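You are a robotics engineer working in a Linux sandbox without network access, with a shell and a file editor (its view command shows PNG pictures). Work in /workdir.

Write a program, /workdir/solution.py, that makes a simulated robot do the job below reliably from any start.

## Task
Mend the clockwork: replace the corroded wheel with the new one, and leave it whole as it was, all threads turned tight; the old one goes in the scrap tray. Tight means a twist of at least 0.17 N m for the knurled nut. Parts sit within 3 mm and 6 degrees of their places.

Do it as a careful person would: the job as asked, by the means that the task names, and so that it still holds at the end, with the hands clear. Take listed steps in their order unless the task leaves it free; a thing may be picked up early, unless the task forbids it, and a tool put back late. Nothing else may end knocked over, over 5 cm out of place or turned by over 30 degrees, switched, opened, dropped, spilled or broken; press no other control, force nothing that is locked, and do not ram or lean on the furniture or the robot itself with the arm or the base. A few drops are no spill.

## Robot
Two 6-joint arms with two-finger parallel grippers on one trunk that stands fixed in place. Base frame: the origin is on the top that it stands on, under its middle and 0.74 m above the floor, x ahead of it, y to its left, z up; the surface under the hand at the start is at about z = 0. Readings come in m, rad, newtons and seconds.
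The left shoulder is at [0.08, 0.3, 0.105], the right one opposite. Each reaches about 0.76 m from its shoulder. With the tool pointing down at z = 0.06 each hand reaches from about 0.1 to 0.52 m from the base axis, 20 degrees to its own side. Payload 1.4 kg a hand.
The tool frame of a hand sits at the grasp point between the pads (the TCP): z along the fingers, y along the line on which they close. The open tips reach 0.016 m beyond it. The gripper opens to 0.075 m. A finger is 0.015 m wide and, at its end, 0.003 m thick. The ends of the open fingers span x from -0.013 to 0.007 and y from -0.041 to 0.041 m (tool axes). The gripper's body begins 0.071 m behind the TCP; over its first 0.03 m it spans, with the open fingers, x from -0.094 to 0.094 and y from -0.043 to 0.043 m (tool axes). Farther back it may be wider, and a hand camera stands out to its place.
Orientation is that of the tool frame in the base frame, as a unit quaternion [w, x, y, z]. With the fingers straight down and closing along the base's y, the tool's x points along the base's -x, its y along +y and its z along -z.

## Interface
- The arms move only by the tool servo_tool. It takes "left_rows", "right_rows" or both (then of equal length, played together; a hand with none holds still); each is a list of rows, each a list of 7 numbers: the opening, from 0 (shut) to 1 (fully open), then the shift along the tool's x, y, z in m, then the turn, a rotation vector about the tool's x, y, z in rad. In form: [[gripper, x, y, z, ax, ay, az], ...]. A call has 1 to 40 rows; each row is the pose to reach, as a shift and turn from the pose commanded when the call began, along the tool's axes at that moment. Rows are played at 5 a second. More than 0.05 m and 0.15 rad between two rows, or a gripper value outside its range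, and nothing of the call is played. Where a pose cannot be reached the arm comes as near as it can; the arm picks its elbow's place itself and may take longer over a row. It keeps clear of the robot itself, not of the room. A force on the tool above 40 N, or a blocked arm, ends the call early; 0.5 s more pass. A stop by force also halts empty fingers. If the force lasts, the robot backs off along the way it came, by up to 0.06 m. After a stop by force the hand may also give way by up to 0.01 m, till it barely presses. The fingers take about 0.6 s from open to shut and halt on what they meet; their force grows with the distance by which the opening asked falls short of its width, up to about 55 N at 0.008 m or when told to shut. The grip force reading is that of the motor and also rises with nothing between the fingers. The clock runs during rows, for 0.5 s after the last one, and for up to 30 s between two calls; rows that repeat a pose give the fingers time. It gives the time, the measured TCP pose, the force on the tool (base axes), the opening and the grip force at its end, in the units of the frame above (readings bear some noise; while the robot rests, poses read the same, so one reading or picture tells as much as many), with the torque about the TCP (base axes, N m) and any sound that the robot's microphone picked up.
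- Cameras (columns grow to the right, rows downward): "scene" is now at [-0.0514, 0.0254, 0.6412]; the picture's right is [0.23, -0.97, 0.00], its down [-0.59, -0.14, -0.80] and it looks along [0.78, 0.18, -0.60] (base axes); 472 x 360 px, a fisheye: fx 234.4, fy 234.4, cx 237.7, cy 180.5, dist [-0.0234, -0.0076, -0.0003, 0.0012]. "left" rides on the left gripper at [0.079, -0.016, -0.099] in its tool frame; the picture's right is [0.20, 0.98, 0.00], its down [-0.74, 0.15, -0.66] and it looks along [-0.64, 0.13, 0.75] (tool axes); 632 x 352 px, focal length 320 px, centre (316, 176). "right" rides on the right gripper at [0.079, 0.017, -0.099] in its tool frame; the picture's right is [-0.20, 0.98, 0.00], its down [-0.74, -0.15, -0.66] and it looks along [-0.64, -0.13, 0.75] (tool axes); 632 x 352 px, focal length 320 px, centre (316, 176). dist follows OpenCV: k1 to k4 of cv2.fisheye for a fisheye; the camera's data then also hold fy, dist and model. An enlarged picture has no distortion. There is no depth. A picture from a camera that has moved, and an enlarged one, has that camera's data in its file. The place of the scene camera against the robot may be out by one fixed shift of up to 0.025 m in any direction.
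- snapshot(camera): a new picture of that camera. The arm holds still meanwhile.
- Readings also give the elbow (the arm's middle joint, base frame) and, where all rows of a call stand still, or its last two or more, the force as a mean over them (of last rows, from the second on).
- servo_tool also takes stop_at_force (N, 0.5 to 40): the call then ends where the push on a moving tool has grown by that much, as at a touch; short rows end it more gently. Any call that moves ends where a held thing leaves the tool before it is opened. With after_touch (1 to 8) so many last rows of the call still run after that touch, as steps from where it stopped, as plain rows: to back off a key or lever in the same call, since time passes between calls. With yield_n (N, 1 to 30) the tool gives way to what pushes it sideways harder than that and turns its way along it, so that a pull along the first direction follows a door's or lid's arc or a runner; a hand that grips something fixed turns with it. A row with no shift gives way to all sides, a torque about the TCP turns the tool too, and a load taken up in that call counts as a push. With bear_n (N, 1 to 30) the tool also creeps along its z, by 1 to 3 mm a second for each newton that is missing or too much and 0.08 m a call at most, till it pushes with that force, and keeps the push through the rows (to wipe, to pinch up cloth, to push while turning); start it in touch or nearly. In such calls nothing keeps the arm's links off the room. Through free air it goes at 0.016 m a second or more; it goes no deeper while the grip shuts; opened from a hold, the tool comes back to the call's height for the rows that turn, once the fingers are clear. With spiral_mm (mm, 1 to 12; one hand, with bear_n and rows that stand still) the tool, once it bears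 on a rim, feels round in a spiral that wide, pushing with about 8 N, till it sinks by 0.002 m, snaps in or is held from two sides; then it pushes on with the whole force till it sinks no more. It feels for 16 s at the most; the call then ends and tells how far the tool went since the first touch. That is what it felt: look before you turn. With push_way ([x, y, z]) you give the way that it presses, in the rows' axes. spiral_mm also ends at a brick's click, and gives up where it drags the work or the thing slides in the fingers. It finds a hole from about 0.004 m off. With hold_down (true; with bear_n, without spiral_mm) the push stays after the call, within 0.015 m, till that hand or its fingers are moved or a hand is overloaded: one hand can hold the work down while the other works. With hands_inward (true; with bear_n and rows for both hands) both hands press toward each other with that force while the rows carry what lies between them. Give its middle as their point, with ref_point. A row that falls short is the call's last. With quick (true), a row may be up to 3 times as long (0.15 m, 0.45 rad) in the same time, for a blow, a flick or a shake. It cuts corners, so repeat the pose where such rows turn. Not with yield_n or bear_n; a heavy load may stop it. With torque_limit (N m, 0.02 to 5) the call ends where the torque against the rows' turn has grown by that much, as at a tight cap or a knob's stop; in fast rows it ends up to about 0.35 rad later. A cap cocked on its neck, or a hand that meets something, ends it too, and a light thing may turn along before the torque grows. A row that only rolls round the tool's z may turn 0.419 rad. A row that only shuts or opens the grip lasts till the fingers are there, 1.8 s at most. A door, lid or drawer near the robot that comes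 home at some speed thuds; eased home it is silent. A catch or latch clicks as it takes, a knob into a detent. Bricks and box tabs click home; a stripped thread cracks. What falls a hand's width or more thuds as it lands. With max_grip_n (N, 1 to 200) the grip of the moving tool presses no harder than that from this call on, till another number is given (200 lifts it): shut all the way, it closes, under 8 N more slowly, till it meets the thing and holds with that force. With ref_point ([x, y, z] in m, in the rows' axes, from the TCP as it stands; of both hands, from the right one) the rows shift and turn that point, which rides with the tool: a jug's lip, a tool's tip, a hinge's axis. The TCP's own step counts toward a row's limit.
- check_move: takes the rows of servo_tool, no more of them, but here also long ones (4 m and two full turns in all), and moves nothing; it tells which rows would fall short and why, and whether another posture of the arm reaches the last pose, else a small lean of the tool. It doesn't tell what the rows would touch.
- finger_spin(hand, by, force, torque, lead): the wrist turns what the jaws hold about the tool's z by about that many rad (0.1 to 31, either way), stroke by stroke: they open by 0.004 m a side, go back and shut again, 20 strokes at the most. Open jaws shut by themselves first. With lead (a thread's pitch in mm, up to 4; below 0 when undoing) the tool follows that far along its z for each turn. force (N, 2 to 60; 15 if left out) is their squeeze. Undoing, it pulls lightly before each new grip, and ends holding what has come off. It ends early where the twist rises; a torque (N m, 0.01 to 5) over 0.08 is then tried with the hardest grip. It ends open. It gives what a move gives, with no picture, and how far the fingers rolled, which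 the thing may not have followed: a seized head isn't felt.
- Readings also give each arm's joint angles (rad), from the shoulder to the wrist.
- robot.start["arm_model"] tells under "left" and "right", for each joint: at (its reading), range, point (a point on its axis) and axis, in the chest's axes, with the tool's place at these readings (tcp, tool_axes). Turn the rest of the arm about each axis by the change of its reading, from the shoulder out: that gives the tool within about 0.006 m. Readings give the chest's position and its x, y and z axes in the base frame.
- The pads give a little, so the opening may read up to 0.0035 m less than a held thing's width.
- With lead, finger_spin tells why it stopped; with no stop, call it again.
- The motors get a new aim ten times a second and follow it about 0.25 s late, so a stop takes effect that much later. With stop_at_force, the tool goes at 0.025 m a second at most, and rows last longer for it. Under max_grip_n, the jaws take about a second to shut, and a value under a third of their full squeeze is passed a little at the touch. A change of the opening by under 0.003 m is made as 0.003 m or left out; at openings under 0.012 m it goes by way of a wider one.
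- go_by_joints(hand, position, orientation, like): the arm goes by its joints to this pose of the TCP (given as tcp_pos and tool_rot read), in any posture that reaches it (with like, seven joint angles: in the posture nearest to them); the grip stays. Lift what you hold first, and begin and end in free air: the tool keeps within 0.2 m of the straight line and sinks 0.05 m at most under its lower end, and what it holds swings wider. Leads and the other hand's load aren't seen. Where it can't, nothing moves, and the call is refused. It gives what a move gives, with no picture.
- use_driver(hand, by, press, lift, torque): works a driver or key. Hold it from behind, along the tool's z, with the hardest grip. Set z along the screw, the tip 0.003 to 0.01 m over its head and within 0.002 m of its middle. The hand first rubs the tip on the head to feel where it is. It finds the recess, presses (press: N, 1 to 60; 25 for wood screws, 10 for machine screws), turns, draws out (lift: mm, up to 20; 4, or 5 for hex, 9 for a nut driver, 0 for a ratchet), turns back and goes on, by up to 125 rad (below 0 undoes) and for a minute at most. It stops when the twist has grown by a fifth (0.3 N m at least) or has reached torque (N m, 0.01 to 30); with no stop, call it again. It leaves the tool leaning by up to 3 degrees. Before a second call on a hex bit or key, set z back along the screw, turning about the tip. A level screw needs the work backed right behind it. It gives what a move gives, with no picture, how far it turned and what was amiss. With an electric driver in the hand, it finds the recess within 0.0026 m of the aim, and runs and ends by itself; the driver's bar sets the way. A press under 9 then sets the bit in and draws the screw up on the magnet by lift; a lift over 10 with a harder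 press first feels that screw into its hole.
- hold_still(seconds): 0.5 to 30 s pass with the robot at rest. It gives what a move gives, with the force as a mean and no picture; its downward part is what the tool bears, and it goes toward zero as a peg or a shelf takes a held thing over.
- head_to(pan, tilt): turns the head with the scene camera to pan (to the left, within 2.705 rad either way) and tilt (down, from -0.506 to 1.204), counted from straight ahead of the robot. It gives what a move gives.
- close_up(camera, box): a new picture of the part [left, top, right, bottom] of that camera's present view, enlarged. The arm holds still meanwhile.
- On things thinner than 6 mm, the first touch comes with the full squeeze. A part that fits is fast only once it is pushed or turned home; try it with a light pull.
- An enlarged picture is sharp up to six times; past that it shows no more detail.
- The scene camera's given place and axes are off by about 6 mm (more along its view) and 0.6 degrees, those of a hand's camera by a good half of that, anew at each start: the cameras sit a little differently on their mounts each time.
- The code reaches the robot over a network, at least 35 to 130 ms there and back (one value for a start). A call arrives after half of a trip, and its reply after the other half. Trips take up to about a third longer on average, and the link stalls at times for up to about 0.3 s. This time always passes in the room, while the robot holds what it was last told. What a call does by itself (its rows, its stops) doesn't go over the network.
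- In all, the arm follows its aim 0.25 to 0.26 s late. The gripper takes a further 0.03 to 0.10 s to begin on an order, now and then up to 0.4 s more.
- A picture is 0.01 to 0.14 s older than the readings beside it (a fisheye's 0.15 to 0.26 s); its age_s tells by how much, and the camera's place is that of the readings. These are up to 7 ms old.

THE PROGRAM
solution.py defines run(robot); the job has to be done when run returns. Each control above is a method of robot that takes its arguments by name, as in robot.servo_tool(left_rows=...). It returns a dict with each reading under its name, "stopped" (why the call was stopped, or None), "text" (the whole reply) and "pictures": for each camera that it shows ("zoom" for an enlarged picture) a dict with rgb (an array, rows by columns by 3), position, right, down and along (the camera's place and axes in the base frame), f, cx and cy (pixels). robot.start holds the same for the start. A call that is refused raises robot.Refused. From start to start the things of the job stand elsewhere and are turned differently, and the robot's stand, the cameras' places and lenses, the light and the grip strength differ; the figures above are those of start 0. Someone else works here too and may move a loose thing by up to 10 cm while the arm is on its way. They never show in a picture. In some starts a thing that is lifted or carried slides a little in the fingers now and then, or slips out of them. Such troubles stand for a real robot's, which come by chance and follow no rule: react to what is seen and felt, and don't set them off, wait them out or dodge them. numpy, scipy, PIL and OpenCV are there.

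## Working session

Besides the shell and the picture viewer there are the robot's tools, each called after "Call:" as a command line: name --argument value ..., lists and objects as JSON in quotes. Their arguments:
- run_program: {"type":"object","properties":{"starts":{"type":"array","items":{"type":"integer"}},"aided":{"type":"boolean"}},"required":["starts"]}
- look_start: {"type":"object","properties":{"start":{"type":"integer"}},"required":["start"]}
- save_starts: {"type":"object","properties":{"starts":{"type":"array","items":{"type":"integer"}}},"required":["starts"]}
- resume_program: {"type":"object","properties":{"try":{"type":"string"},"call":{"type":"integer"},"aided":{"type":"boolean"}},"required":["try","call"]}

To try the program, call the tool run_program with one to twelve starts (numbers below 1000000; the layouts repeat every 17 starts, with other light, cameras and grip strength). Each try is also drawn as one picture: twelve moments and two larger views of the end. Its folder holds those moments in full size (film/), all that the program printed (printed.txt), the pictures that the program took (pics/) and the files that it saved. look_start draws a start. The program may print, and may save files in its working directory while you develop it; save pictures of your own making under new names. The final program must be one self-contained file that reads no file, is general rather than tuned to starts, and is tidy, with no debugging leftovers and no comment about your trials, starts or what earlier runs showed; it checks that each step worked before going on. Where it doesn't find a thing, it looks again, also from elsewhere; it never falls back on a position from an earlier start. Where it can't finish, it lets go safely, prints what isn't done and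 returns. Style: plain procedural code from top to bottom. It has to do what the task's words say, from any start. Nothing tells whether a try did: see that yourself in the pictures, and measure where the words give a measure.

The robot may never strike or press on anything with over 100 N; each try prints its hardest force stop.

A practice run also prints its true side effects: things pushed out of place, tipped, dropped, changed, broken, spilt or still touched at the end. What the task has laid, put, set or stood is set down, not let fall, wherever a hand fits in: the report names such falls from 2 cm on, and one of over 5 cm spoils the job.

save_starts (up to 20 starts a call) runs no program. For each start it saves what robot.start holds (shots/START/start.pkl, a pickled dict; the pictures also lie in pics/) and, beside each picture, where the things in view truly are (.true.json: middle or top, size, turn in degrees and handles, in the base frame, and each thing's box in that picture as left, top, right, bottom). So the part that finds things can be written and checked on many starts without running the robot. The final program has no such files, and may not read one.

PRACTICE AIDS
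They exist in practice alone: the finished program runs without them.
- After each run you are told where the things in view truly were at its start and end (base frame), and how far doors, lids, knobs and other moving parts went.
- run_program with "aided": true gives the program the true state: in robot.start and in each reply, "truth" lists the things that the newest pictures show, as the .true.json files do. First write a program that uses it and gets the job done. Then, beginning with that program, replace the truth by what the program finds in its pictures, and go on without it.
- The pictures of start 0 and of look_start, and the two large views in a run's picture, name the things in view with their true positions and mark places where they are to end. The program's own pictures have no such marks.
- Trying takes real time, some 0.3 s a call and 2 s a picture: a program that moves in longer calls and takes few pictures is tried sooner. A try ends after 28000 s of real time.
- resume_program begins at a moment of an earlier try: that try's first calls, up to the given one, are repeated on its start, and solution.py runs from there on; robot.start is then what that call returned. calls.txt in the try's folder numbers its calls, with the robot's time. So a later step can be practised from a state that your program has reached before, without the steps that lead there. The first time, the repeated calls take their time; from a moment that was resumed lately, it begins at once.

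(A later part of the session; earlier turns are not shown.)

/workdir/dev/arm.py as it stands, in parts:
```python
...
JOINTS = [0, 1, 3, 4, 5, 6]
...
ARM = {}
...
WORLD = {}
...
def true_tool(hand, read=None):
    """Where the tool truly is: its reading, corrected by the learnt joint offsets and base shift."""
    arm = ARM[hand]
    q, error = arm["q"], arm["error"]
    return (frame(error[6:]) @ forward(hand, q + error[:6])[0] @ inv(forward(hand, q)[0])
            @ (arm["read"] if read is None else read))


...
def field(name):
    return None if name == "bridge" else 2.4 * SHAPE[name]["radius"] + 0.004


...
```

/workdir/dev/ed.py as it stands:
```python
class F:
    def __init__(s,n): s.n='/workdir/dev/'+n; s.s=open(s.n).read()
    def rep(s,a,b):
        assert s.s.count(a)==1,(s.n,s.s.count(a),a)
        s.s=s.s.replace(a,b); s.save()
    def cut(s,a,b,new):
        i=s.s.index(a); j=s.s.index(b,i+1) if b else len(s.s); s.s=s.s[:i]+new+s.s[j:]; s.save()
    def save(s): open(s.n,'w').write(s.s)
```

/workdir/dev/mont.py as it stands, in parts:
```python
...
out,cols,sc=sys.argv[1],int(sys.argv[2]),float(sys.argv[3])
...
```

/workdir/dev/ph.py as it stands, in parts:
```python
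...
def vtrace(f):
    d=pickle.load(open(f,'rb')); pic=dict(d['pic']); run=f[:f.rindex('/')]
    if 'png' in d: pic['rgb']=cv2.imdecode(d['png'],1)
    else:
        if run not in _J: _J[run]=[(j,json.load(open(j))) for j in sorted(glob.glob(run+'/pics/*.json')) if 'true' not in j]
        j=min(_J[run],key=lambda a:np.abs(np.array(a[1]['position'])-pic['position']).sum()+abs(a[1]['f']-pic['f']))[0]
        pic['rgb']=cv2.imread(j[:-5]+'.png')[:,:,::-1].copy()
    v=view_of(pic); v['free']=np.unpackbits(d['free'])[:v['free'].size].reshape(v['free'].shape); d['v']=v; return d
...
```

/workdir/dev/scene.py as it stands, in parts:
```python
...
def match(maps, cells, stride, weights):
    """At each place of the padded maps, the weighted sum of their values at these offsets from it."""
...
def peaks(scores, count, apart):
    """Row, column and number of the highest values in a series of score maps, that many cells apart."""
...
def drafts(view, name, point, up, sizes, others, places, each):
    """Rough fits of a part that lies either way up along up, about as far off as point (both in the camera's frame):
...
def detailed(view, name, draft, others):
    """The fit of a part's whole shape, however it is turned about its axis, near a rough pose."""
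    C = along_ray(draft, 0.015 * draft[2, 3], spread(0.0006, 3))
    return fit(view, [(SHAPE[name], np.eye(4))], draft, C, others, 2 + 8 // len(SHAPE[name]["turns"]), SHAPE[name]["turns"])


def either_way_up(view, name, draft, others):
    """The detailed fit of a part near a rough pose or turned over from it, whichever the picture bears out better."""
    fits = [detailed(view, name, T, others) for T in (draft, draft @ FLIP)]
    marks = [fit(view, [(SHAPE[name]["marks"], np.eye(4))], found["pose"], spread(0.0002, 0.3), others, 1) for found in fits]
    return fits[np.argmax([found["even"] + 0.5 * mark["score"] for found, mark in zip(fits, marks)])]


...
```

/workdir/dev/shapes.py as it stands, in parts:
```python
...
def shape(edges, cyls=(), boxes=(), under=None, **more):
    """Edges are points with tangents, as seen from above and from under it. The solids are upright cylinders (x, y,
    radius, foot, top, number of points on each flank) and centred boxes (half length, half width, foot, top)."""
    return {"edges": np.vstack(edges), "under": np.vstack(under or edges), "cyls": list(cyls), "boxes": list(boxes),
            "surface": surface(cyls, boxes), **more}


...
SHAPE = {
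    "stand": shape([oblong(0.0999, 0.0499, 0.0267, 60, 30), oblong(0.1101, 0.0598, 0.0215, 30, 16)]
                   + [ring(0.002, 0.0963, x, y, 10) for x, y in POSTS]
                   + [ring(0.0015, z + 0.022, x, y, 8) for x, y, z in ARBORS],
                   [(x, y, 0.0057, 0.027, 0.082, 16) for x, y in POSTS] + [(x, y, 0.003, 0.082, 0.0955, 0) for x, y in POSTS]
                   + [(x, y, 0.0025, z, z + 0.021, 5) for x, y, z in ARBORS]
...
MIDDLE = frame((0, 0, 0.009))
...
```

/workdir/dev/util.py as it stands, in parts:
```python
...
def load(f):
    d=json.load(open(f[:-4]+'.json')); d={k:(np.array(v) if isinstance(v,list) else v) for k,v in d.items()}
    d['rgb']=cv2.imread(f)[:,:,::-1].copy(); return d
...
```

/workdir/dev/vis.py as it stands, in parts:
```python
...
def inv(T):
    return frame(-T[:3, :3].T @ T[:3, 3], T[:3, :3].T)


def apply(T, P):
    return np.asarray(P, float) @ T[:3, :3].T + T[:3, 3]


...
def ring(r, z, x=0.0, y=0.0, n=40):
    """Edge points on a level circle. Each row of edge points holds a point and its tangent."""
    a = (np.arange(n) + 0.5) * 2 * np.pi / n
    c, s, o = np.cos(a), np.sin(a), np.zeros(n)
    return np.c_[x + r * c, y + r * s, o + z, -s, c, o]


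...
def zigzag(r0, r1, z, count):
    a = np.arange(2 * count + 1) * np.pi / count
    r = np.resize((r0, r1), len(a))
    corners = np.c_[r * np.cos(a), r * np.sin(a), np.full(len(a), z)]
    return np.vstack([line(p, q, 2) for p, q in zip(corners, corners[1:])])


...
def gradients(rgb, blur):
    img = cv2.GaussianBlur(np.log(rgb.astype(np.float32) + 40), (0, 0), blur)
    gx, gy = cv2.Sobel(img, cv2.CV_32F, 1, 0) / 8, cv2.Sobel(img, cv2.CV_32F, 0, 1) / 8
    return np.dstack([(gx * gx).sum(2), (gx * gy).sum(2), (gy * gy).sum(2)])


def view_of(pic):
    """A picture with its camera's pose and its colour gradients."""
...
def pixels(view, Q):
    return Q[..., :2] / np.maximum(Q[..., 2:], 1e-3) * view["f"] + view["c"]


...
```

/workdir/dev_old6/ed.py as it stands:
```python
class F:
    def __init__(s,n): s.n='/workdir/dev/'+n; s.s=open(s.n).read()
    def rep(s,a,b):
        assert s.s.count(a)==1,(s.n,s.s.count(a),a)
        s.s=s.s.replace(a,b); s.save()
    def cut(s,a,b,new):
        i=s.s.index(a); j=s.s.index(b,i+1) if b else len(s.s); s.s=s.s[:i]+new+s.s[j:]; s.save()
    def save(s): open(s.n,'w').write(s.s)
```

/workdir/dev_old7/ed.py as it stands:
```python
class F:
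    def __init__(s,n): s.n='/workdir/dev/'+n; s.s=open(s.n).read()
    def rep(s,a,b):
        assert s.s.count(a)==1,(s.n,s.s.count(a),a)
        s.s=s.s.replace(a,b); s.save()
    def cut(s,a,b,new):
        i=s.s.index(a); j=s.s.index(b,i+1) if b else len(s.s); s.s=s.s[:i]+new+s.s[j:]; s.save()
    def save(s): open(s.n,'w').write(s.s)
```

```bash
cd /workdir/dev; cat scene.py; du -sh /workdir/runs; df -h /workdir | tail -1
```

```text
# ---------------------------------------------------------------- finding things in a picture

CELL, PAD = 0.0016, 90
GRID = np.stack(np.meshgrid(np.arange(0.02, 0.57, CELL), np.arange(-0.54, 0.66, CELL), indexing="ij"), -1)


def top_view(views, z):
    """The pictures laid on the level plane at height z, each cell from the picture that has it nearest its middle."""
    P = np.dstack([GRID, np.full(GRID.shape[:2], z)])
    rgb, best = np.zeros(P.shape, np.uint8), np.ones(P.shape[:2])
    for view in views:
        u = pixels(view, apply(inv(view["pose"]), P)).astype(np.float32)
        off = np.abs(2 * u / (np.array(view["free"].shape[::-1]) - 1) - 1).max(2)
        off[cv2.remap(view["free"], u[..., 0], u[..., 1], cv2.INTER_NEAREST) == 0] = 1
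        rgb[off < best] = cv2.remap(view["rgb"], u[..., 0], u[..., 1], cv2.INTER_LINEAR)[off < best]
        best = np.minimum(best, off)
    return rgb


def edge_maps(grad):
    """For 12 directions, how clearly an edge runs that way at each cell."""
    total = grad[..., 0] + grad[..., 2] + 1e-12
    clear = total / (total + 0.035 ** 2)
    maps = []
    for a in np.arange(12) * np.pi / 12:
        across = grad @ np.float32([np.cos(a) ** 2, -np.sin(2 * a), np.sin(a) ** 2])
        maps.append(np.pad(cv2.GaussianBlur(clear * (across / total) ** 6 - 0.2 * clear, (0, 0), 0.8), PAD))
    return maps


def match(maps, cells, stride, weights):
    """At each place of the padded maps, the weighted sum of their values at these offsets from it."""
    h, w = np.array(maps[0].shape) - 2 * PAD
    score = np.zeros(maps[0][:h:stride, :w:stride].shape, np.float32)
    for m, (i, j), weight in zip(maps, np.clip(np.round(cells).astype(int) + PAD, 0, 2 * PAD), np.float32(weights)):
        score += weight * m[i:i + h:stride, j:j + w:stride]
    return score


def peaks(scores, count, apart):
    """Row, column and number of the highest values in a series of score maps, that many cells apart."""
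    best, which = -np.inf, 0
    for k, score in enumerate(scores):
        which, best = np.where(score > best, k, which), np.maximum(best, score)
    found = []
    for _ in range(count):
        i, j = np.unravel_index(best.argmax(), best.shape)
        found.append((i, j, which[i, j]))
        cv2.circle(best, (int(j), int(i)), apart, -1, -1)
    return found


def way_of(rows, columns):
    return np.round(np.arctan2(columns, rows) * 12 / np.pi).astype(int) % 12


def scan(views, E, yaws, count):
    """The likeliest places (x, y, yaw) on the table for the level edges E."""
    stride = 1 if len(yaws) == 1 else 2
    level = np.round(E[:, 2] / 0.012)
    maps = {k: edge_maps(gradients(top_view(views, E[level == k, 2].mean()), 0.7)) for k in set(level)}
    turned = [(E[:, :3] @ rot((0, 0, yaw)).T, E[:, 3:] @ rot((0, 0, yaw)).T) for yaw in yaws]
    scores = (match([maps[k][way] for k, way in zip(level, way_of(t[:, 0], t[:, 1]))], p[:, :2] / CELL, stride, np.ones(len(E)))
              for p, t in turned)
    return [(*GRID[i * stride, j * stride], yaws[k]) for i, j, k in peaks(scores, count, 12 // stride)]


def faces(name, T):
    """Whether a flat part at T shows its face to the camera. Seen edge on, any straight edge would pass for it."""
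    return name in NUTS or abs(T[:3, 2] @ unit(T[:3, 3])) > 0.3


def drafts(view, name, point, up, sizes, others, places, each):
    """Rough fits of a part that lies either way up along up, about as far off as point (both in the camera's frame):
    at each of its likeliest places, so many with different axes."""
    plain, (cone, count, spins, radius) = SHAPE[name]["plain"], SHAPE[name]["search"]
    rough, coarse = (shrunk_view(view, k * radius * point[2] / (view["f"] * SHAPE[name]["radius"])) for k in (1, 1.7))
    maps, guesses, scores, found = edge_maps(rough["grad"]), [], [], []
    for side, k, spin in product((1, -1), np.arange(0.5, count), np.arange(spins) * np.pi / spins):
        tilt = np.arccos(1 - k / count * (1 - np.cos(cone))) * np.array([np.cos(2.4 * k), np.sin(2.4 * k), 0])
        T = frame(point, tipping((0, 0, 1), side * up) @ rot(tilt)) @ flat(0, 0, 0, spin) @ inv(MIDDLE)
        E = outline(plain, inv(T)[:3, 3])
        _, u, n = normals(rough, E[~hidden(E[:, :3], inv(T)[:3, 3], plain, -0.0004)], T)
        ways = way_of(n[:, 0], -n[:, 1])
        weights = np.bincount(ways // 2)[ways // 2] ** -0.5
        for size in sizes if faces(name, T) else ():
            guesses.append((T[:3, :3], size))
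            offsets = (u - pixels(rough, point))[:, ::-1] * size
            scores.append(match([maps[way] for way in ways], offsets, 1, weights / (weights.sum() + 3)))
    scores, axes = np.array(scores), np.array([R[:, 2] for R, _ in guesses])
    for i, j, _ in peaks(scores, places, radius // 2):
        i, j = max(i - radius // 4, 0), max(j - radius // 4, 0)
        near = scores[:, i:i + radius // 2 + 1, j:j + radius // 2 + 1].copy()
        for _ in range(each):
            k, down, across = np.unravel_index(near.argmax(), near.shape)
            near[axes @ axes[k] > 0.96] = -1
            R, size = guesses[k]
            p = np.r_[((j + across, i + down) - rough["c"]) / rough["f"], 1] * point[2] / size
            T = frame(p, tipping(unit(point), unit(p)) @ R) @ inv(MIDDLE)
            C = along_ray(T, 0.04 * p[2], spread(0.001, (6, 6, 0.1 + 3 * (spins > 1))))
            found.append(fit(coarse, [(plain, np.eye(4))], T, C, others))
    return sorted(found, key=lambda found: -found["even"])


def detailed(view, name, draft, others):
    """The fit of a part's whole shape, however it is turned about its axis, near a rough pose."""
    C = along_ray(draft, 0.015 * draft[2, 3], spread(0.0006, 3))
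    return fit(view, [(SHAPE[name], np.eye(4))], draft, C, others, 2 + 8 // len(SHAPE[name]["turns"]), SHAPE[name]["turns"])


def either_way_up(view, name, draft, others):
    """The detailed fit of a part near a rough pose or turned over from it, whichever the picture bears out better."""
    fits = [detailed(view, name, T, others) for T in (draft, draft @ FLIP)]
    marks = [fit(view, [(SHAPE[name]["marks"], np.eye(4))], found["pose"], spread(0.0002, 0.3), others, 1) for found in fits]
    return fits[np.argmax([found["even"] + 0.5 * mark["score"] for found, mark in zip(fits, marks)])]


def tray_in(views):
    """Pose of the floor of the red scrap tray, or None."""
    rgb = top_view(views, 0.016).astype(np.float32)
    r, g, b = np.moveaxis(rgb + 10, 2, 0)
    red = (r > 1.7 * g) & (g - b < 0.25 * (r - b))
    area = cv2.blur(np.float32(1.4 * red - 0.4 * rgb.any(2)), (int(0.115 / CELL),) * 2)
    return flat(*GRID[area > area.max() - 0.005].mean(0), 0.004) if area.max() > 0.3 else None


def bare_table(views):
    """Mask of the cells where the table is bare."""
    rgb = top_view(views, 0.0)
    colour = cv2.GaussianBlur(np.log(rgb.astype(np.float32) + 10), (0, 0), 1.5)
    tint = colour - colour.mean(2, keepdims=True)
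    grad = gradients(rgb, 1.0)
    bare = (np.linalg.norm(tint - np.median(tint, (0, 1)), axis=2) < 0.15) & (grad[..., 0] + grad[..., 2] < 0.08 ** 2)
    bare = cv2.erode((bare & rgb.any(2)).astype(np.uint8), np.ones((5, 5), np.uint8))
    _, label, stats, _ = cv2.connectedComponentsWithStats(bare, connectivity=4)
    return (bare > 0) & (stats[label, cv2.CC_STAT_AREA] * CELL ** 2 > 0.03)


def changes(now, before, where):
    """The places (x, y) within the mask where, at which two top views differ."""
    ratio = np.log((now + np.float32(20)) / (before + np.float32(20)))
    changed = where & (np.linalg.norm(ratio - np.median(ratio, (0, 1)), axis=2) > 0.25)
    changed = cv2.GaussianBlur(np.float32(changed), (0, 0), 6)
    return [GRID[i, j] for i, j, _ in peaks([changed], 20, 35) if changed[i, j] > 0.35]
67G	/workdir/runs
/dev/vda        252G   69G   14G  84% /
```

```bash
cd /workdir/runs; du -shc 0[0-3]*/v*.pkl | tail -1; du -shc 0[0-3]*/pics | tail -1; rm -f 01[5-9]_*/v*.pkl 02[2-9]_*/v*.pkl 030_*/v*.pkl; df -h /workdir | tail -1; ls 042_start197/pics | tail -4
cd /workdir/dev; cat > t_y.py <<'EOF'
from ph import *
import resource
d=vtrace('/workdir/runs/042_start197/v138.pkl'); ARM.update(d['ARM']); WORLD.update(d['WORLD'])
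v=d['v']; cam=true_tool('left')@ARM['left']['mount']
print(v['rgb'].shape, v['f'], 'before MB', resource.getrusage(0).ru_maxrss/1e3)
t=time.time()
r=drafts(v,'bridge',apply(inv(cam),np.array([0.178,-0.031,0.015])),cam[:3,:3].T@(0,0,1),(0.93,1.04,1.17,1.32,1.5),d['others'],6,2)
print('after MB', resource.getrusage(0).ru_maxrss/1e3, time.time()-t, [round(x['even'],3) for x in r])
EOF
python3 t_y.py
```

```text
38G	total
8.1G	total
/dev/vda        252G   37G   45G  45% /
510_zoom.json
510_zoom.png
513_zoom.json
513_zoom.png
(352, 632, 3) 319.5 before MB 105.428
after MB 715.904 7.513108253479004 [np.float64(0.469), np.float64(0.406), np.float64(0.404), np.float64(0.399), np.float64(0.384), np.float64(0.332), np.float64(0.276), np.float64(0.174), np.float64(0.161), np.float64(0.147), np.float64(0.127), np.float64(0.091)]
```

```bash
cd /workdir/dev; cat mont.py; R=/workdir/runs/042_start198; grep -E "id [0-9.]+ first" $R/trace.txt | awk '{print $3,$5,$8,$10}' | awk '$4>0.55' | tr '\n' ';' | cut -c1-1500; python3 mont.py m 2 0.62 $R/v444.jpg $R/v446.jpg $R/v447.jpg $R/v249.jpg
```

```text
import sys,cv2,numpy as np,glob
# mont.py out cols scale files...
out,cols,sc=sys.argv[1],int(sys.argv[2]),float(sys.argv[3])
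I=[]
for f in sys.argv[4:]:
    im=cv2.imread(f); im=cv2.resize(im,None,fx=sc,fy=sc,interpolation=cv2.INTER_AREA if sc<1 else cv2.INTER_CUBIC)
    cv2.putText(im,f.split('/')[-1][:-4],(3,12),0,0.45,(0,255,255),1); I.append(im)
H=max(i.shape[0] for i in I);W=max(i.shape[1] for i in I)
M=np.zeros((H*((len(I)+cols-1)//cols),W*cols,3),np.uint8)
for k,i in enumerate(I): M[k//cols*H:k//cols*H+i.shape[0],k%cols*W:k%cols*W+i.shape[1]]=i
cv2.imwrite('/workdir/pics/'+out+'.png',M); print(M.shape)
v180 0.05 left 0.78;v200 0.34 right 0.68;v201 0.16 left 0.62;v202 0.13 left 0.73;v224 0.23 right 0.60;v226 0.06 right 0.64;v257 0.21 left 0.74;v258 0.36 right 0.72;v322 0.10 left 0.63;v325 0.07 left 0.56;v343 0.09 right 0.63;v345 0.07 right 0.67;v346 0.09 left 0.86;v348 0.13 left 0.78;v382 0.00 left 0.60;v405 0.09 left 0.63;v426 0.12 left 0.62;v444 0.17 left 0.62;v445 0.05 left 0.63;v446 0.44 left 0.71;
(436, 784, 3)
```

View /workdir/pics/m.png

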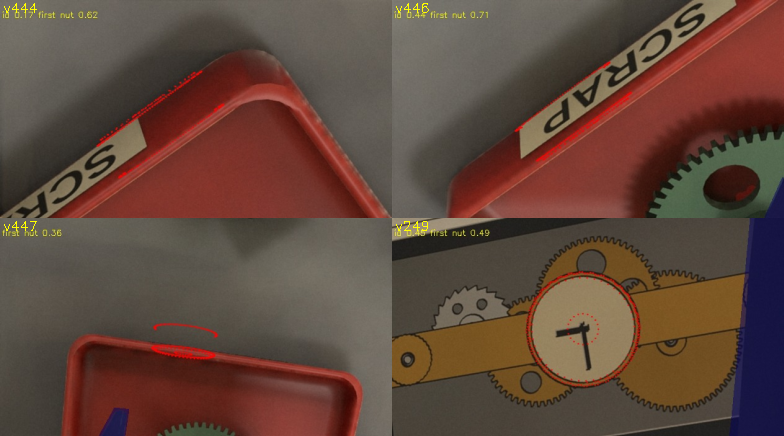

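```bash
cd /workdir/dev; R=/workdir/runs/042_start198; ls $R/film | tail -5; python3 - <<'EOF'
import cv2
im=cv2.imread('/workdir/runs/042_start198/film.png'); print(im.shape)
h,w=im.shape[:2]
c=im[int(h*0.6):]
cv2.imwrite('/workdir/pics/m2.png',cv2.resize(c,None,fx=1000/w,fy=1000/w,interpolation=cv2.INTER_AREA))
EOF
```

```text
07_2080s.png
08_2447s.png
09_2818s.png
10_3175s.png
11_3531s.png
(1000, 1280, 3)
```

View /workdir/pics/m2.png

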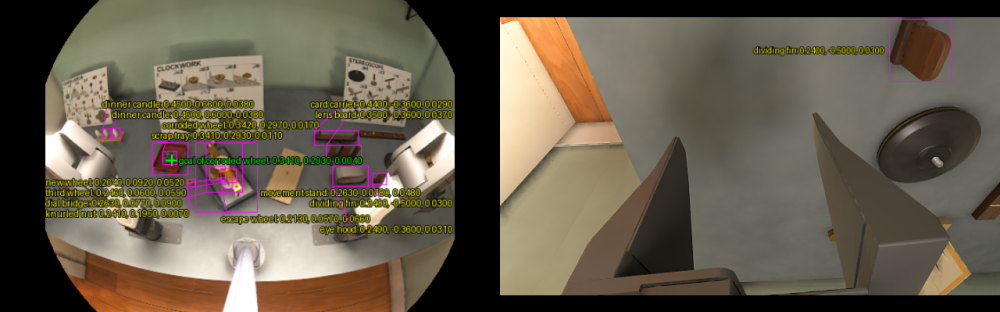

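```bash
cd /workdir/dev; python3 - <<'EOF'
from ed import F
f=F('scene.py')
f.rep('''            scores.append(match([maps[way] for way in ways], offsets, 1, weights / (weights.sum() + 3)))
    scores, axes = np.array(scores), np.array([R[:, 2] for R, _ in guesses])
''','''            scores.append(np.float16(match([maps[way] for way in ways], offsets, 1, weights / (weights.sum() + 3))))
    axes = np.array([R[:, 2] for R, _ in guesses])
''')
f.rep('''        near = scores[:, i:i + radius // 2 + 1, j:j + radius // 2 + 1].copy()
''','''        near = np.array([score[i:i + radius // 2 + 1, j:j + radius // 2 + 1] for score in scores])
''')
f.rep('np.where(score > best, k, which), np.maximum(best, score)','np.where(score > best, k, which), np.maximum(best, np.float32(score))')
EOF
python3 t_y.py; cat >> t_y.py <<'EOF'
for f in ('042_start198/v446','042_start198/v249'):
    d=vtrace('/workdir/runs/%s.pkl'%f); print(d['v']['rgb'].shape)
EOF
grep -E "MISHAP|=====|found|INJ|take |drag" ../runs/042_start193/trace.txt | cut -c1-150 | tail -32
```

```text
(352, 632, 3) 319.5 before MB 105.284
after MB 259.56 4.827120304107666 [np.float64(0.469), np.float64(0.406), np.float64(0.404), np.float64(0.399), np.float64(0.384), np.float64(0.332), np.float64(0.276), np.float64(0.174), np.float64(0.161), np.float64(0.147), np.float64(0.127), np.float64(0.091)]
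[573 773s] ===== put_back second nut 1
[574 773s] take second nut right [-0.0005  0.      0.02   -1.8381 -2.3955  0.1381] aside 0.19
[591 807s] INJECTED second nut [ 0.2802 -0.1186  0.139 ]
[591 807s] MISHAP second nut x
[594 813s] ===== search second nut 1
[679 1030s] MISHAP second nut it is nowhere to be seen
[681 1039s] ===== search second nut 2
[771 1267s] MISHAP second nut it is nowhere to be seen
[773 1275s] ===== search second nut 3
[790 1297s] found second nut [ 0.4035 -0.107   0.013   1.355   0.7846 -0.0269] stand [ 0.3001 -0.0112  0.      0.      0.     -1.4291] tray [0.4474 0.
[790 1297s] ===== put_back second nut 2
[791 1297s] take second nut right [ 0.0084  0.      0.0157 -1.0676 -1.8491  0.6327] aside -1.57
[794 1317s] MISHAP second nut it is not where it was
[797 1327s] ===== search second nut 4
[895 1574s] MISHAP second nut it is nowhere to be seen
[897 1583s] ===== search second nut 5
[1001 1820s] MISHAP second nut it is nowhere to be seen
[1003 1828s] ===== search second nut 6
[1107 2084s] MISHAP second nut it is nowhere to be seen
[1109 2092s] ===== search second nut 7
[1214 2333s] found second nut [ 0.405  -0.1049  0.012   1.494   0.5131  0.2864] stand [ 0.3001 -0.0112  0.      0.      0.     -1.4291] tray [0.4479 0
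[1214 2333s] ===== put_back second nut 3
[1218 2346s] take second nut right [ 0.0084  0.      0.0157 -1.5678 -1.5678  0.9291] aside -1.57
[1222 2357s] MISHAP second nut something is in the way
[1225 2363s] ===== drag_clear second nut 0
[1230 2373s] drag second nut right [0.    0.035 0.   ] [ 0.4053 -0.1182  0.0425]
[1235 2380s] dragged right stand-frame [85.9 92.6 35.4] lag [-0.1 -1.8  0.4] tilt [ 0.  -0.1] q6 -0.07 M [0.   0.   0.06] w 0.0
[1237 2383s] ===== search second nut 8
[1251 2401s] found second nut [ 0.4005 -0.0956 -0.0015 -0.0192  0.0007  1.3676] stand [ 0.3001 -0.0112  0.      0.      0.     -1.4291] tray [0.4479 0
[1251 2401s] ===== put_back second nut 4
[1252 2401s] take second nut right [-0.0052  0.      0.0202  2.3311  1.7888  0.3523] aside -1.01
[1324 2541s] ===== inspect whole job 0
```

```bash
cd /workdir/dev; R=/workdir/runs/042_start193; grep -E "search second nut last|id [0-9.]+ second|second nut  s" $R/trace.txt | awk -F'[][ ]' '$2>590 && $2<1225' | cut -c1-110 | awk '/search/{print; n=0; next} n++<5' | head -50
```

```text
[603 814s] search second nut last [ 0.2802 -0.1186  0.139 ] suspects [[0.263, 0.66], [0.182, 0.588], [0.319, 0
[631 907s] v196 id 0.31 second nut left s 0.33 n 260 d [-0.9 -5.5 27.8] [-16.4   5.3   7.2]
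[632 907s] v197 id 0.25 second nut left s 0.27 n 192 d [ 3.4  7.8 30.6] [162.2   1.1 -16.6]
[636 924s] v198 id 0.28 second nut left s 0.31 n 255 d [-0.4  2.  16.7] [ 4.2  9.8 11.7]
[637 924s] v199 id 0.20 second nut left s 0.23 n 271 d [ 0.2 -0.2  1.8] [179.6  -4.2   0.2]
[638 924s] v200 id 0.21 second nut left s 0.25 n 261 d [ 3.2  4.3 17.8] [-42.3  -5.3   5.3]
[690 1041s] search second nut last [ 0.2802 -0.1186  0.139 ] suspects [[0.271, 0.66], [0.188, 0.591], [0.214, 
[715 1103s] v215 id 0.25 second nut left s 0.27 n 259 d [-0.6 -0.4  6.2] [-6.7  7.9 10.1]
[716 1103s] v216 id 0.34 second nut left s 0.36 n 125 d [-3.2  3.2 -1.6] [28.2 19.3  3.3]
[717 1103s] v217 id 0.23 second nut left s 0.28 n 231 d [ 2.4 -7.5 17.7] [-0.9 12.1  7.9]
[721 1119s] v218 id 0.19 second nut left s 0.26 n 249 d [-0.8 -1.  33.3] [176.5  -5.9  -8.1]
[722 1119s] v219 id 0.28 second nut left s 0.30 n 260 d [ 5.  -1.3 20.1] [-39.    9.3   9.4]
[782 1277s] search second nut last [ 0.2802 -0.1186  0.139 ] suspects [[0.313, 0.002], [0.228, -0.54], [0.401,
[789 1297s] v239 id 0.10 second nut right s 0.15 n 228 d [32.5 12.  -1.5] [  95.8  -54.7 -130.6]
[790 1297s] v240 id 0.39 second nut right s 0.57 n 227 d [-0.5 -0.2 -1.7] [ 86.4  15.9 -75.2]
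[794 1317s] v241 second nut  s 0.42 n 270 d [-0.4  7.1 -0.1] [ 5.3  1.3 -0.2]
[806 1328s] search second nut last [ 0.4035 -0.107   0.013 ] suspects [[0.313, 0.002], [0.23, -0.54], [0.401, 
[813 1347s] v243 id 0.35 second nut right s 0.38 n 262 d [-3.  -0.1 10.7] [ 3.7 21.5 23.9]
[814 1347s] v244 id 0.36 second nut right s 0.40 n 280 d [ 6.6 19.5  6.5] [  1.3   0.1 -17.4]
[815 1347s] v245 id 0.16 second nut right s 0.17 n 266 d [ -7.8 -13.2  -0.6] [  38.     0.3 -142.6]
[819 1365s] v246 id 0.30 second nut right s 0.39 n 279 d [-1.  -2.   0.5] [-9.   8.8  9.8]
[828 1392s] v247 id 0.36 second nut right s 0.42 n 264 d [1.7 0.  5.9] [-2.8 -3.4  8. ]
[906 1584s] search second nut last [ 0.4035 -0.107   0.013 ] suspects [[0.266, 0.66], [0.313, 0.002], [0.182, 
[913 1602s] v264 id 0.40 second nut right s 0.44 n 265 d [2.3 1.  8.8] [  9.  -22.7 -10.1]
[914 1602s] v265 id 0.02 second nut right s 0.45 n 252 d [-21.3  24.9  -0.1] [-0.4 -0.1 -2.6]
[915 1602s] v266 id 0.24 second nut right s 0.72 n 307 d [ 34.3 -23.2  16.2] [-173.8  -40.6   -0.8]
[919 1619s] v267 id 0.36 second nut right s 0.43 n 296 d [ 0.4 -1.  14.9] [1.3 1.5 3.8]
[928 1646s] v268 id 0.41 second nut right s 0.44 n 265 d [ 1.3  1.3 14.4] [10.9 -0.5  5.7]
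[1012 1829s] search second nut last [ 0.4035 -0.107   0.013 ] suspects [[0.266, 0.66], [0.182, 0.588], [0.209,
[1016 1842s] v289 id 0.16 second nut right s 0.26 n 232 d [ 4.7  3.8 13.4] [-177.4    1.4   -4.2]
[1020 1852s] v290 id 0.45 second nut right s 0.47 n 290 d [ 0.3 -0.  19.3] [ 8.6  5.7 14.8]
[1024 1862s] v291 id 0.39 second nut right s 0.44 n 250 d [-0.8  0.7 12.5] [-3.8 -1.6 11.9]
[1033 1889s] v292 id 0.44 second nut right s 0.48 n 279 d [ 0.2  0.2 21.7] [-6.  -1.8 13.7]
[1037 1898s] v293 id 0.24 second nut right s 0.25 n 235 d [ 3.3 -3.2  4.9] [-1.3 -0.3  1.7]
[1118 2093s] search second nut last [ 0.4035 -0.107   0.013 ] suspects [[0.25, 0.66], [0.313, 0.002], [0.18, 0
[1125 2110s] v314 id 0.34 second nut right s 0.38 n 262 d [-2.9  0.  10.7] [ 3.6 21.1 24.3]
[1126 2110s] v315 id 0.22 second nut right s 0.50 n 262 d [-1.9 -1.4 20.8] [-171.1   52.8   -0.4]
[1130 2122s] v316 id 0.29 second nut right s 0.36 n 263 d [-1.2  2.1 37.9] [177.1 -14.8   4.5]
[1139 2146s] v317 id 0.40 second nut right s 0.45 n 276 d [ 0.1  0.4 11.6] [ 6.2  5.7 14.8]
[1143 2154s] v318 id 0.12 second nut right s 0.13 n 258 d [ -1.4 -29.   17.3] [-129.   -11.3  -13.3]
```

```bash
cd /workdir/dev; R=/workdir/runs/042_start193; python3 mont.py m 3 0.5 $R/v240.jpg $R/v241.jpg $R/v243.jpg $R/v244.jpg $R/v264.jpg $R/v289.jpg; grep "search second nut last" $R/trace.txt | sed -n 2,4p | cut -c1-400
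```

```text
(352, 948, 3)
[603 814s] search second nut last [ 0.2802 -0.1186  0.139 ] suspects [[0.263, 0.66], [0.182, 0.588], [0.319, 0.658], [0.313, 0.002], [0.206, 0.66], [0.145, 0.66], [0.23, -0.54], [0.401, -0.114], [0.246, 0.554], [0.19, -0.239], [0.311, 0.599], [0.234, 0.61], [0.129, 0.569], [0.137, -0.5], [0.098, -0.354], [0.084, -0.54], [0.332, -0.05], [0.198, 0.497]]
[690 1041s] search second nut last [ 0.2802 -0.1186  0.139 ] suspects [[0.271, 0.66], [0.188, 0.591], [0.214, 0.66], [0.313, 0.002], [0.327, 0.658], [0.145, 0.66], [0.228, -0.54], [0.246, 0.553], [0.401, -0.114], [0.188, -0.241], [0.308, 0.594], [0.135, 0.57], [0.241, 0.61], [0.137, -0.5], [0.097, -0.356], [0.089, 0.658], [0.209, 0.51], [0.332, -0.05]]
[782 1277s] search second nut last [ 0.2802 -0.1186  0.139 ] suspects [[0.313, 0.002], [0.228, -0.54], [0.401, -0.114], [0.174, 0.59], [0.19, -0.239], [0.146, 0.66], [0.225, 0.614], [0.25, 0.558], [0.097, -0.356], [0.314, 0.607], [0.137, -0.498], [0.086, 0.66], [0.337, 0.66], [0.332, -0.05]]
```

View /workdir/pics/m.png

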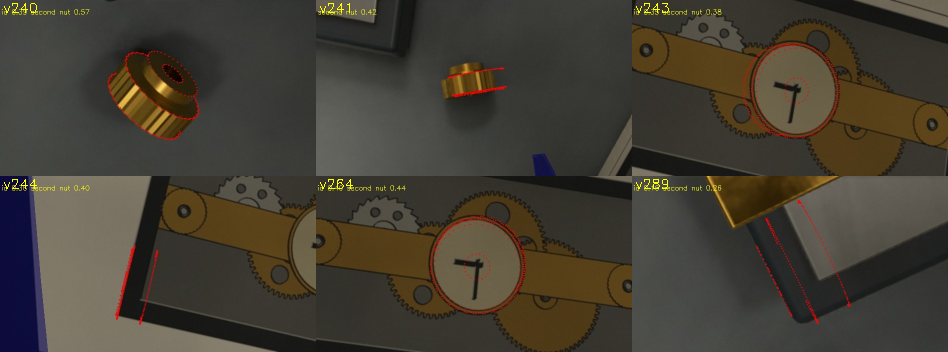

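```bash
cd /workdir/dev; R=/workdir/runs/042_start193; cat > t_edge.py <<'EOF'
from ph import *
R='/workdir/runs/042_start193'
L=pickle.load(open(R+'/log.pkl','rb'))
d=pickle.load(open(R+'/v240.pkl','rb')); ARM.update(d['ARM']); WORLD.update(d['WORLD'])
J=[(j,json.load(open(j))) for j in sorted(glob.glob(R+'/pics/*zoom.json'))]
p0=np.array([0.401,-0.111,0.0125]); out=[]
for n,name,k,r,t in L[594:1214]:
    if name!='close_up' or k['camera']=='scene': continue
    pic=dict(r['pictures']['zoom']); h=k['camera']
    j=min(J,key=lambda a:np.abs(np.array(a[1]['position'])-pic['position']).sum()+abs(a[1]['f']-pic['f']))[0]
    pic['rgb']=cv2.imread(j[:-5]+'.png')[:,:,::-1].copy(); v=view_of(pic)
    ARM[h]['q']=np.array(q[h+'_joint angles'])[JOINTS] if (q:=[x[3] for x in L[:n] if h+'_joint angles' in x[3]][-1]) else 0
    cam=true_tool(h,v['pose']@inv(ARM[h]['told mount']))@ARM[h]['mount']
    Q=apply(inv(cam),p0); u=pixels(v,Q)
    if Q[2]>0 and 120<u[0]<510 and 60<u[1]<290: out.append((n,h,v,cam,Q,u))
pickle.dump(out,open('/tmp/edge.pkl','wb'))
print([(o[0],o[1],o[5].round(),round(352*o[4][2]/o[2]['f'],3)) for o in out])
for o in out: cv2.imwrite('/tmp/e%d.png'%o[0],o[2]['rgb'][:,:,::-1])
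EOF
python3 t_edge.py; python3 mont.py m 4 0.36 /tmp/e[0-9]*.png
```

```text
[(609, 'right', array([323., 171.]), np.float64(0.125)), (696, 'right', array([322., 177.]), np.float64(0.126)), (788, 'right', array([324., 169.]), np.float64(0.124)), (790, 'right', array([311., 142.]), np.float64(0.047)), (794, 'right', array([291., 146.]), np.float64(0.082)), (809, 'right', array([321., 176.]), np.float64(0.125)), (895, 'right', array([305., 159.]), np.float64(0.123)), (909, 'right', array([323., 174.]), np.float64(0.125)), (1001, 'right', array([301., 167.]), np.float64(0.124)), (1015, 'right', array([322., 171.]), np.float64(0.125)), (1107, 'right', array([302., 169.]), np.float64(0.125)), (1121, 'right', array([322., 174.]), np.float64(0.126)), (1206, 'right', array([307., 162.]), np.float64(0.124)), (1209, 'right', array([385., 242.]), np.float64(0.134)), (1214, 'left', array([283., 163.]), np.float64(0.064))]
(508, 912, 3)
```

View /workdir/pics/m.png

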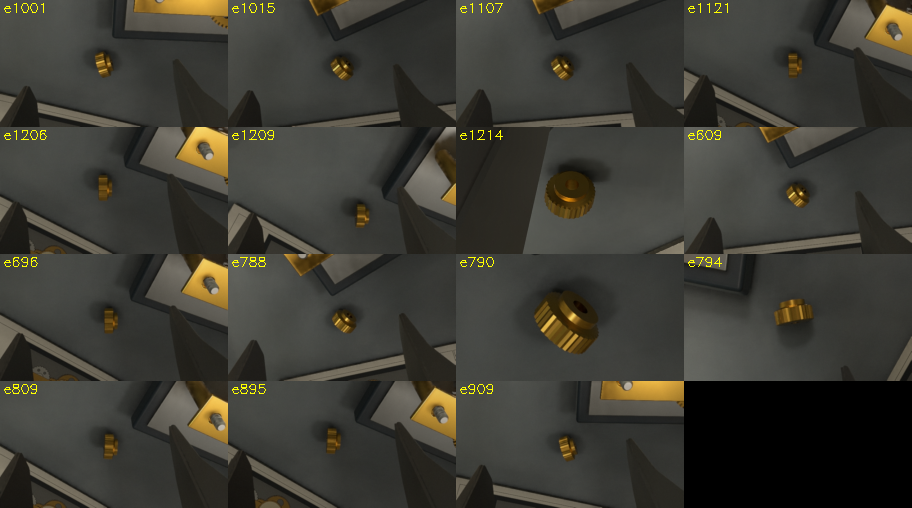

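```bash
cd /workdir/dev; cat > t_edge2.py <<'EOF'
from ph import *
O=pickle.load(open('/tmp/edge.pkl','rb')); name='second nut'
def nut2(nk,nc,full):
    top, foot = [ring(0.00335, 0.013, n=20), ring(0.0112, 0.013, n=44)], [ring(0.00335, 0, n=20), ring(0.0083, 0, n=36)]
    knurl = [zigzag(0.01253, 0.01203, z, 32) for z in (0.0045, 0.0124)]
    rims = [ring(0.0122, z, n=24) for z in (0.0045, 0.0124)]
    def cyls(a,b): return [(0, 0, 0.0122 if a else 0.012, 0.0045, 0.0124, a), (0, 0, 0.0112, 0.0124, 0.013, 0), (0, 0, 0.0083, 0, 0.0045, b)]
    S=dict(SHAPE[name]); S.update(shape(top+knurl,cyls(*full),under=foot+knurl))
    S['plain']=shape(rims + [top[0][::2]], cyls(nk,nc), under=rims + [e[::2] for e in foot]); return S
base=SHAPE[name]
for tag,S in (('base',base),('6,3',nut2(6,3,(10,5)))):
    SHAPE[name]=S; print(tag)
    for n,h,v,cam,Q,u in O:
        up=cam[:3,:3].T@(0,0,1)
        r=drafts(v,name,Q,up,(0.93,1.04,1.17,1.32,1.5),(),6,2)
        near=[(k,x) for k,x in enumerate(r) if np.linalg.norm(pixels(v,apply(x['pose'],MIDDLE[:3,3]))-u)<0.016*v['f']/Q[2]]
        s=' '.join('#%d e%.2f s%.2f up%.2f'%(k,x['even'],x['score'],x['pose'][:3,2]@up) for k,x in near[:2])
        print(n,s,'| other %.2f'%max([x['even'] for k,x in enumerate(r) if k not in dict(near)]+[0]))
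EOF
python3 t_edge2.py
```

```text
base
609  | other 0.38
696  | other 0.04
788 #5 e0.24 s0.36 up0.94 #6 e0.22 s0.39 up0.85 | other 0.44
790 #0 e0.61 s0.76 up0.02 #1 e0.42 s0.47 up0.47 | other 0.00
794  | other 0.53
809  | other 0.04
895  | other 0.10
909  | other 0.16
1001  | other 0.16
1015  | other 0.42
1107  | other 0.32
1121  | other 0.03
1206  | other 0.04
1209  | other 0.05
1214 #0 e0.66 s0.73 up0.58 #1 e0.61 s0.69 up0.83 | other 0.00
6,3
609 #0 e0.34 s0.42 up0.82 #1 e0.30 s0.36 up0.96 | other 0.30
696  | other 0.45
788 #3 e0.27 s0.46 up0.87 #7 e0.25 s0.35 up0.94 | other 0.40
790 #0 e0.49 s0.57 up0.78 #1 e0.32 s0.36 up0.82 | other 0.00
794  | other 0.69
809  | other 0.02
895  | other 0.05
909  | other 0.16
1001  | other 0.32
1015 #3 e0.33 s0.45 up0.82 #4 e0.31 s0.42 up-0.87 | other 0.44
1107 #2 e0.26 s0.45 up0.92 #3 e0.26 s0.36 up0.93 | other 0.28
1121  | other 0.42
1206  | other 0.27
1209  | other 0.03
1214 #0 e0.64 s0.71 up0.82 #1 e0.63 s0.72 up0.58 | other 0.14
```

```bash
cd /workdir/dev; cat > t_edge3.py <<'EOF'
exec(open('t_edge2.py').read().split('base=SHAPE')[0])
def tinted(rgb, blur):
    colour = cv2.GaussianBlur(np.log(rgb.astype(np.float32) + 10), (0, 0), blur)
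    tint = colour - colour.mean(2, keepdims=True)
    return np.linalg.norm(tint - np.median(tint, (0, 1)), axis=2)
def lone_spots(view, name, point, up):
    size = view["f"] * SHAPE[name]["radius"] / point[2]
    spots = np.float32(tinted(view["rgb"], 1.5) > 0.3)
    alone = cv2.GaussianBlur(spots, (0, 0), 0.5 * size) - 1.5 * cv2.GaussianBlur(spots, (0, 0), 1.5 * size)
    (i,j,_),=peaks([alone], 1, 1)
    ray=np.r_[((j, i) - view["c"]) / view["f"], 1]
    return ray * (up @ point) / (up @ ray), alone[i,j]
def crop(v,p,size):
    k=352/(v['f']*size/p[2]); u=pixels(v,p)
    M=np.array([[k,0,316-k*u[0]],[0,k,176-k*u[1]]])
    rgb=cv2.warpAffine(v['rgb'],M,(632,352),flags=cv2.INTER_CUBIC); c=k*v['c']+M[:,2]+0.5
    return view_of(dict(rgb=rgb,f=v['f']*k,cx=c[0],cy=c[1],position=(0,0,0),right=(1,0,0),down=(0,1,0),along=(0,0,1)))
base=SHAPE[name]
def silhouette(v):
    m=np.uint8(40+160*(tinted(v['rgb'],1.0)>0.3)); w=dict(v); w['rgb']=np.dstack([m]*3); w['grad']=gradients(w['rgb'],1.0); return w
for tag,S in (('base',base),('6,3',nut2(6,3,(12,6)))):
    SHAPE[name]=S; print(tag); ims=[]
    for n,h,v,cam,Q,u in O[::2]+O[1:2]:
        up=cam[:3,:3].T@(0,0,1)
        p,a=lone_spots(v,name,Q,up); z=crop(v,p,1.1*field(name))
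        fits=[detailed(z,name,c['pose'],()) for c in drafts(z,name,p,up,(0.9,0.95,1,1.05,1.1),(),2,8)[:6]]
        b=either_way_up(z,name,max(fits,key=lambda f:f['even'])['pose'],())
        print(n,'alone %.2f'%a,(pixels(v,p)-u).round(),'e%.2f s%.2f'%(b['even'],b['score']),(cam@b['pose'])[:3,2].round(2),apply(cam@b['pose'],MIDDLE[:3,3]).round(3))
EOF
python3 t_edge3.py
```

```text
base
609 alone 0.54 [-6. 18.] e0.21 s0.29 [ 0.47 -0.88  0.02] [ 0.408 -0.116  0.013]
788 alone 0.55 [-0. 17.] e0.21 s0.29 [ 0.48 -0.88  0.03] [ 0.407 -0.115  0.014]
794 alone 0.49 [12. 13.] e0.25 s0.26 [ 0.48 -0.87 -0.09] [ 0.408 -0.113  0.002]
895 alone 0.47 [-13.   7.] e0.09 s0.32 [ 0.52 -0.85 -0.06] [ 0.406 -0.115  0.014]
1001 alone 0.50 [-13.  11.] e0.12 s0.16 [-0.03 -0.72  0.7 ] [ 0.419 -0.111 -0.015]
1107 alone 0.54 [-6. 19.] e0.17 s0.27 [ 0.47 -0.88  0.03] [ 0.405 -0.115  0.018]
1206 alone 0.47 [-16.   7.] e0.26 s0.27 [-0.51  0.86  0.05] [ 0.413 -0.112  0.003]
1214 alone 0.56 [33. 24.] e0.64 s0.69 [ 0.49 -0.87 -0.  ] [ 0.41  -0.113  0.012]
696 alone 0.47 [-15.   8.] e0.11 s0.37 [ 0.5  -0.87 -0.03] [ 0.403 -0.119  0.019]
6,3
609 alone 0.54 [-6. 18.] e0.29 s0.31 [ 0.48 -0.88  0.03] [ 0.407 -0.116  0.014]
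788 alone 0.55 [-0. 17.] e0.21 s0.23 [ 0.02 -0.65  0.76] [ 0.404 -0.113  0.018]
794 alone 0.49 [12. 13.] e0.23 s0.25 [-0.48  0.87  0.09] [ 0.399 -0.112  0.008]
895 alone 0.47 [-13.   7.] e0.33 s0.34 [ 0.51 -0.86 -0.06] [ 0.406 -0.116  0.014]
1001 alone 0.50 [-13.  11.] e0.22 s0.24 [ 0.44 -0.89  0.13] [ 0.407 -0.117  0.014]
1107 alone 0.54 [-6. 19.] e0.27 s0.30 [ 0.48 -0.88  0.03] [ 0.406 -0.115  0.017]
1206 alone 0.47 [-16.   7.] e0.43 s0.44 [ 0.5  -0.87 -0.02] [ 0.405 -0.118  0.017]
1214 alone 0.56 [33. 24.] e0.57 s0.63 [ 0.49 -0.87 -0.  ] [ 0.41  -0.113  0.012]
696 alone 0.47 [-15.   8.] e0.34 s0.36 [ 0.49 -0.87  0.01] [ 0.405 -0.118  0.017]
```

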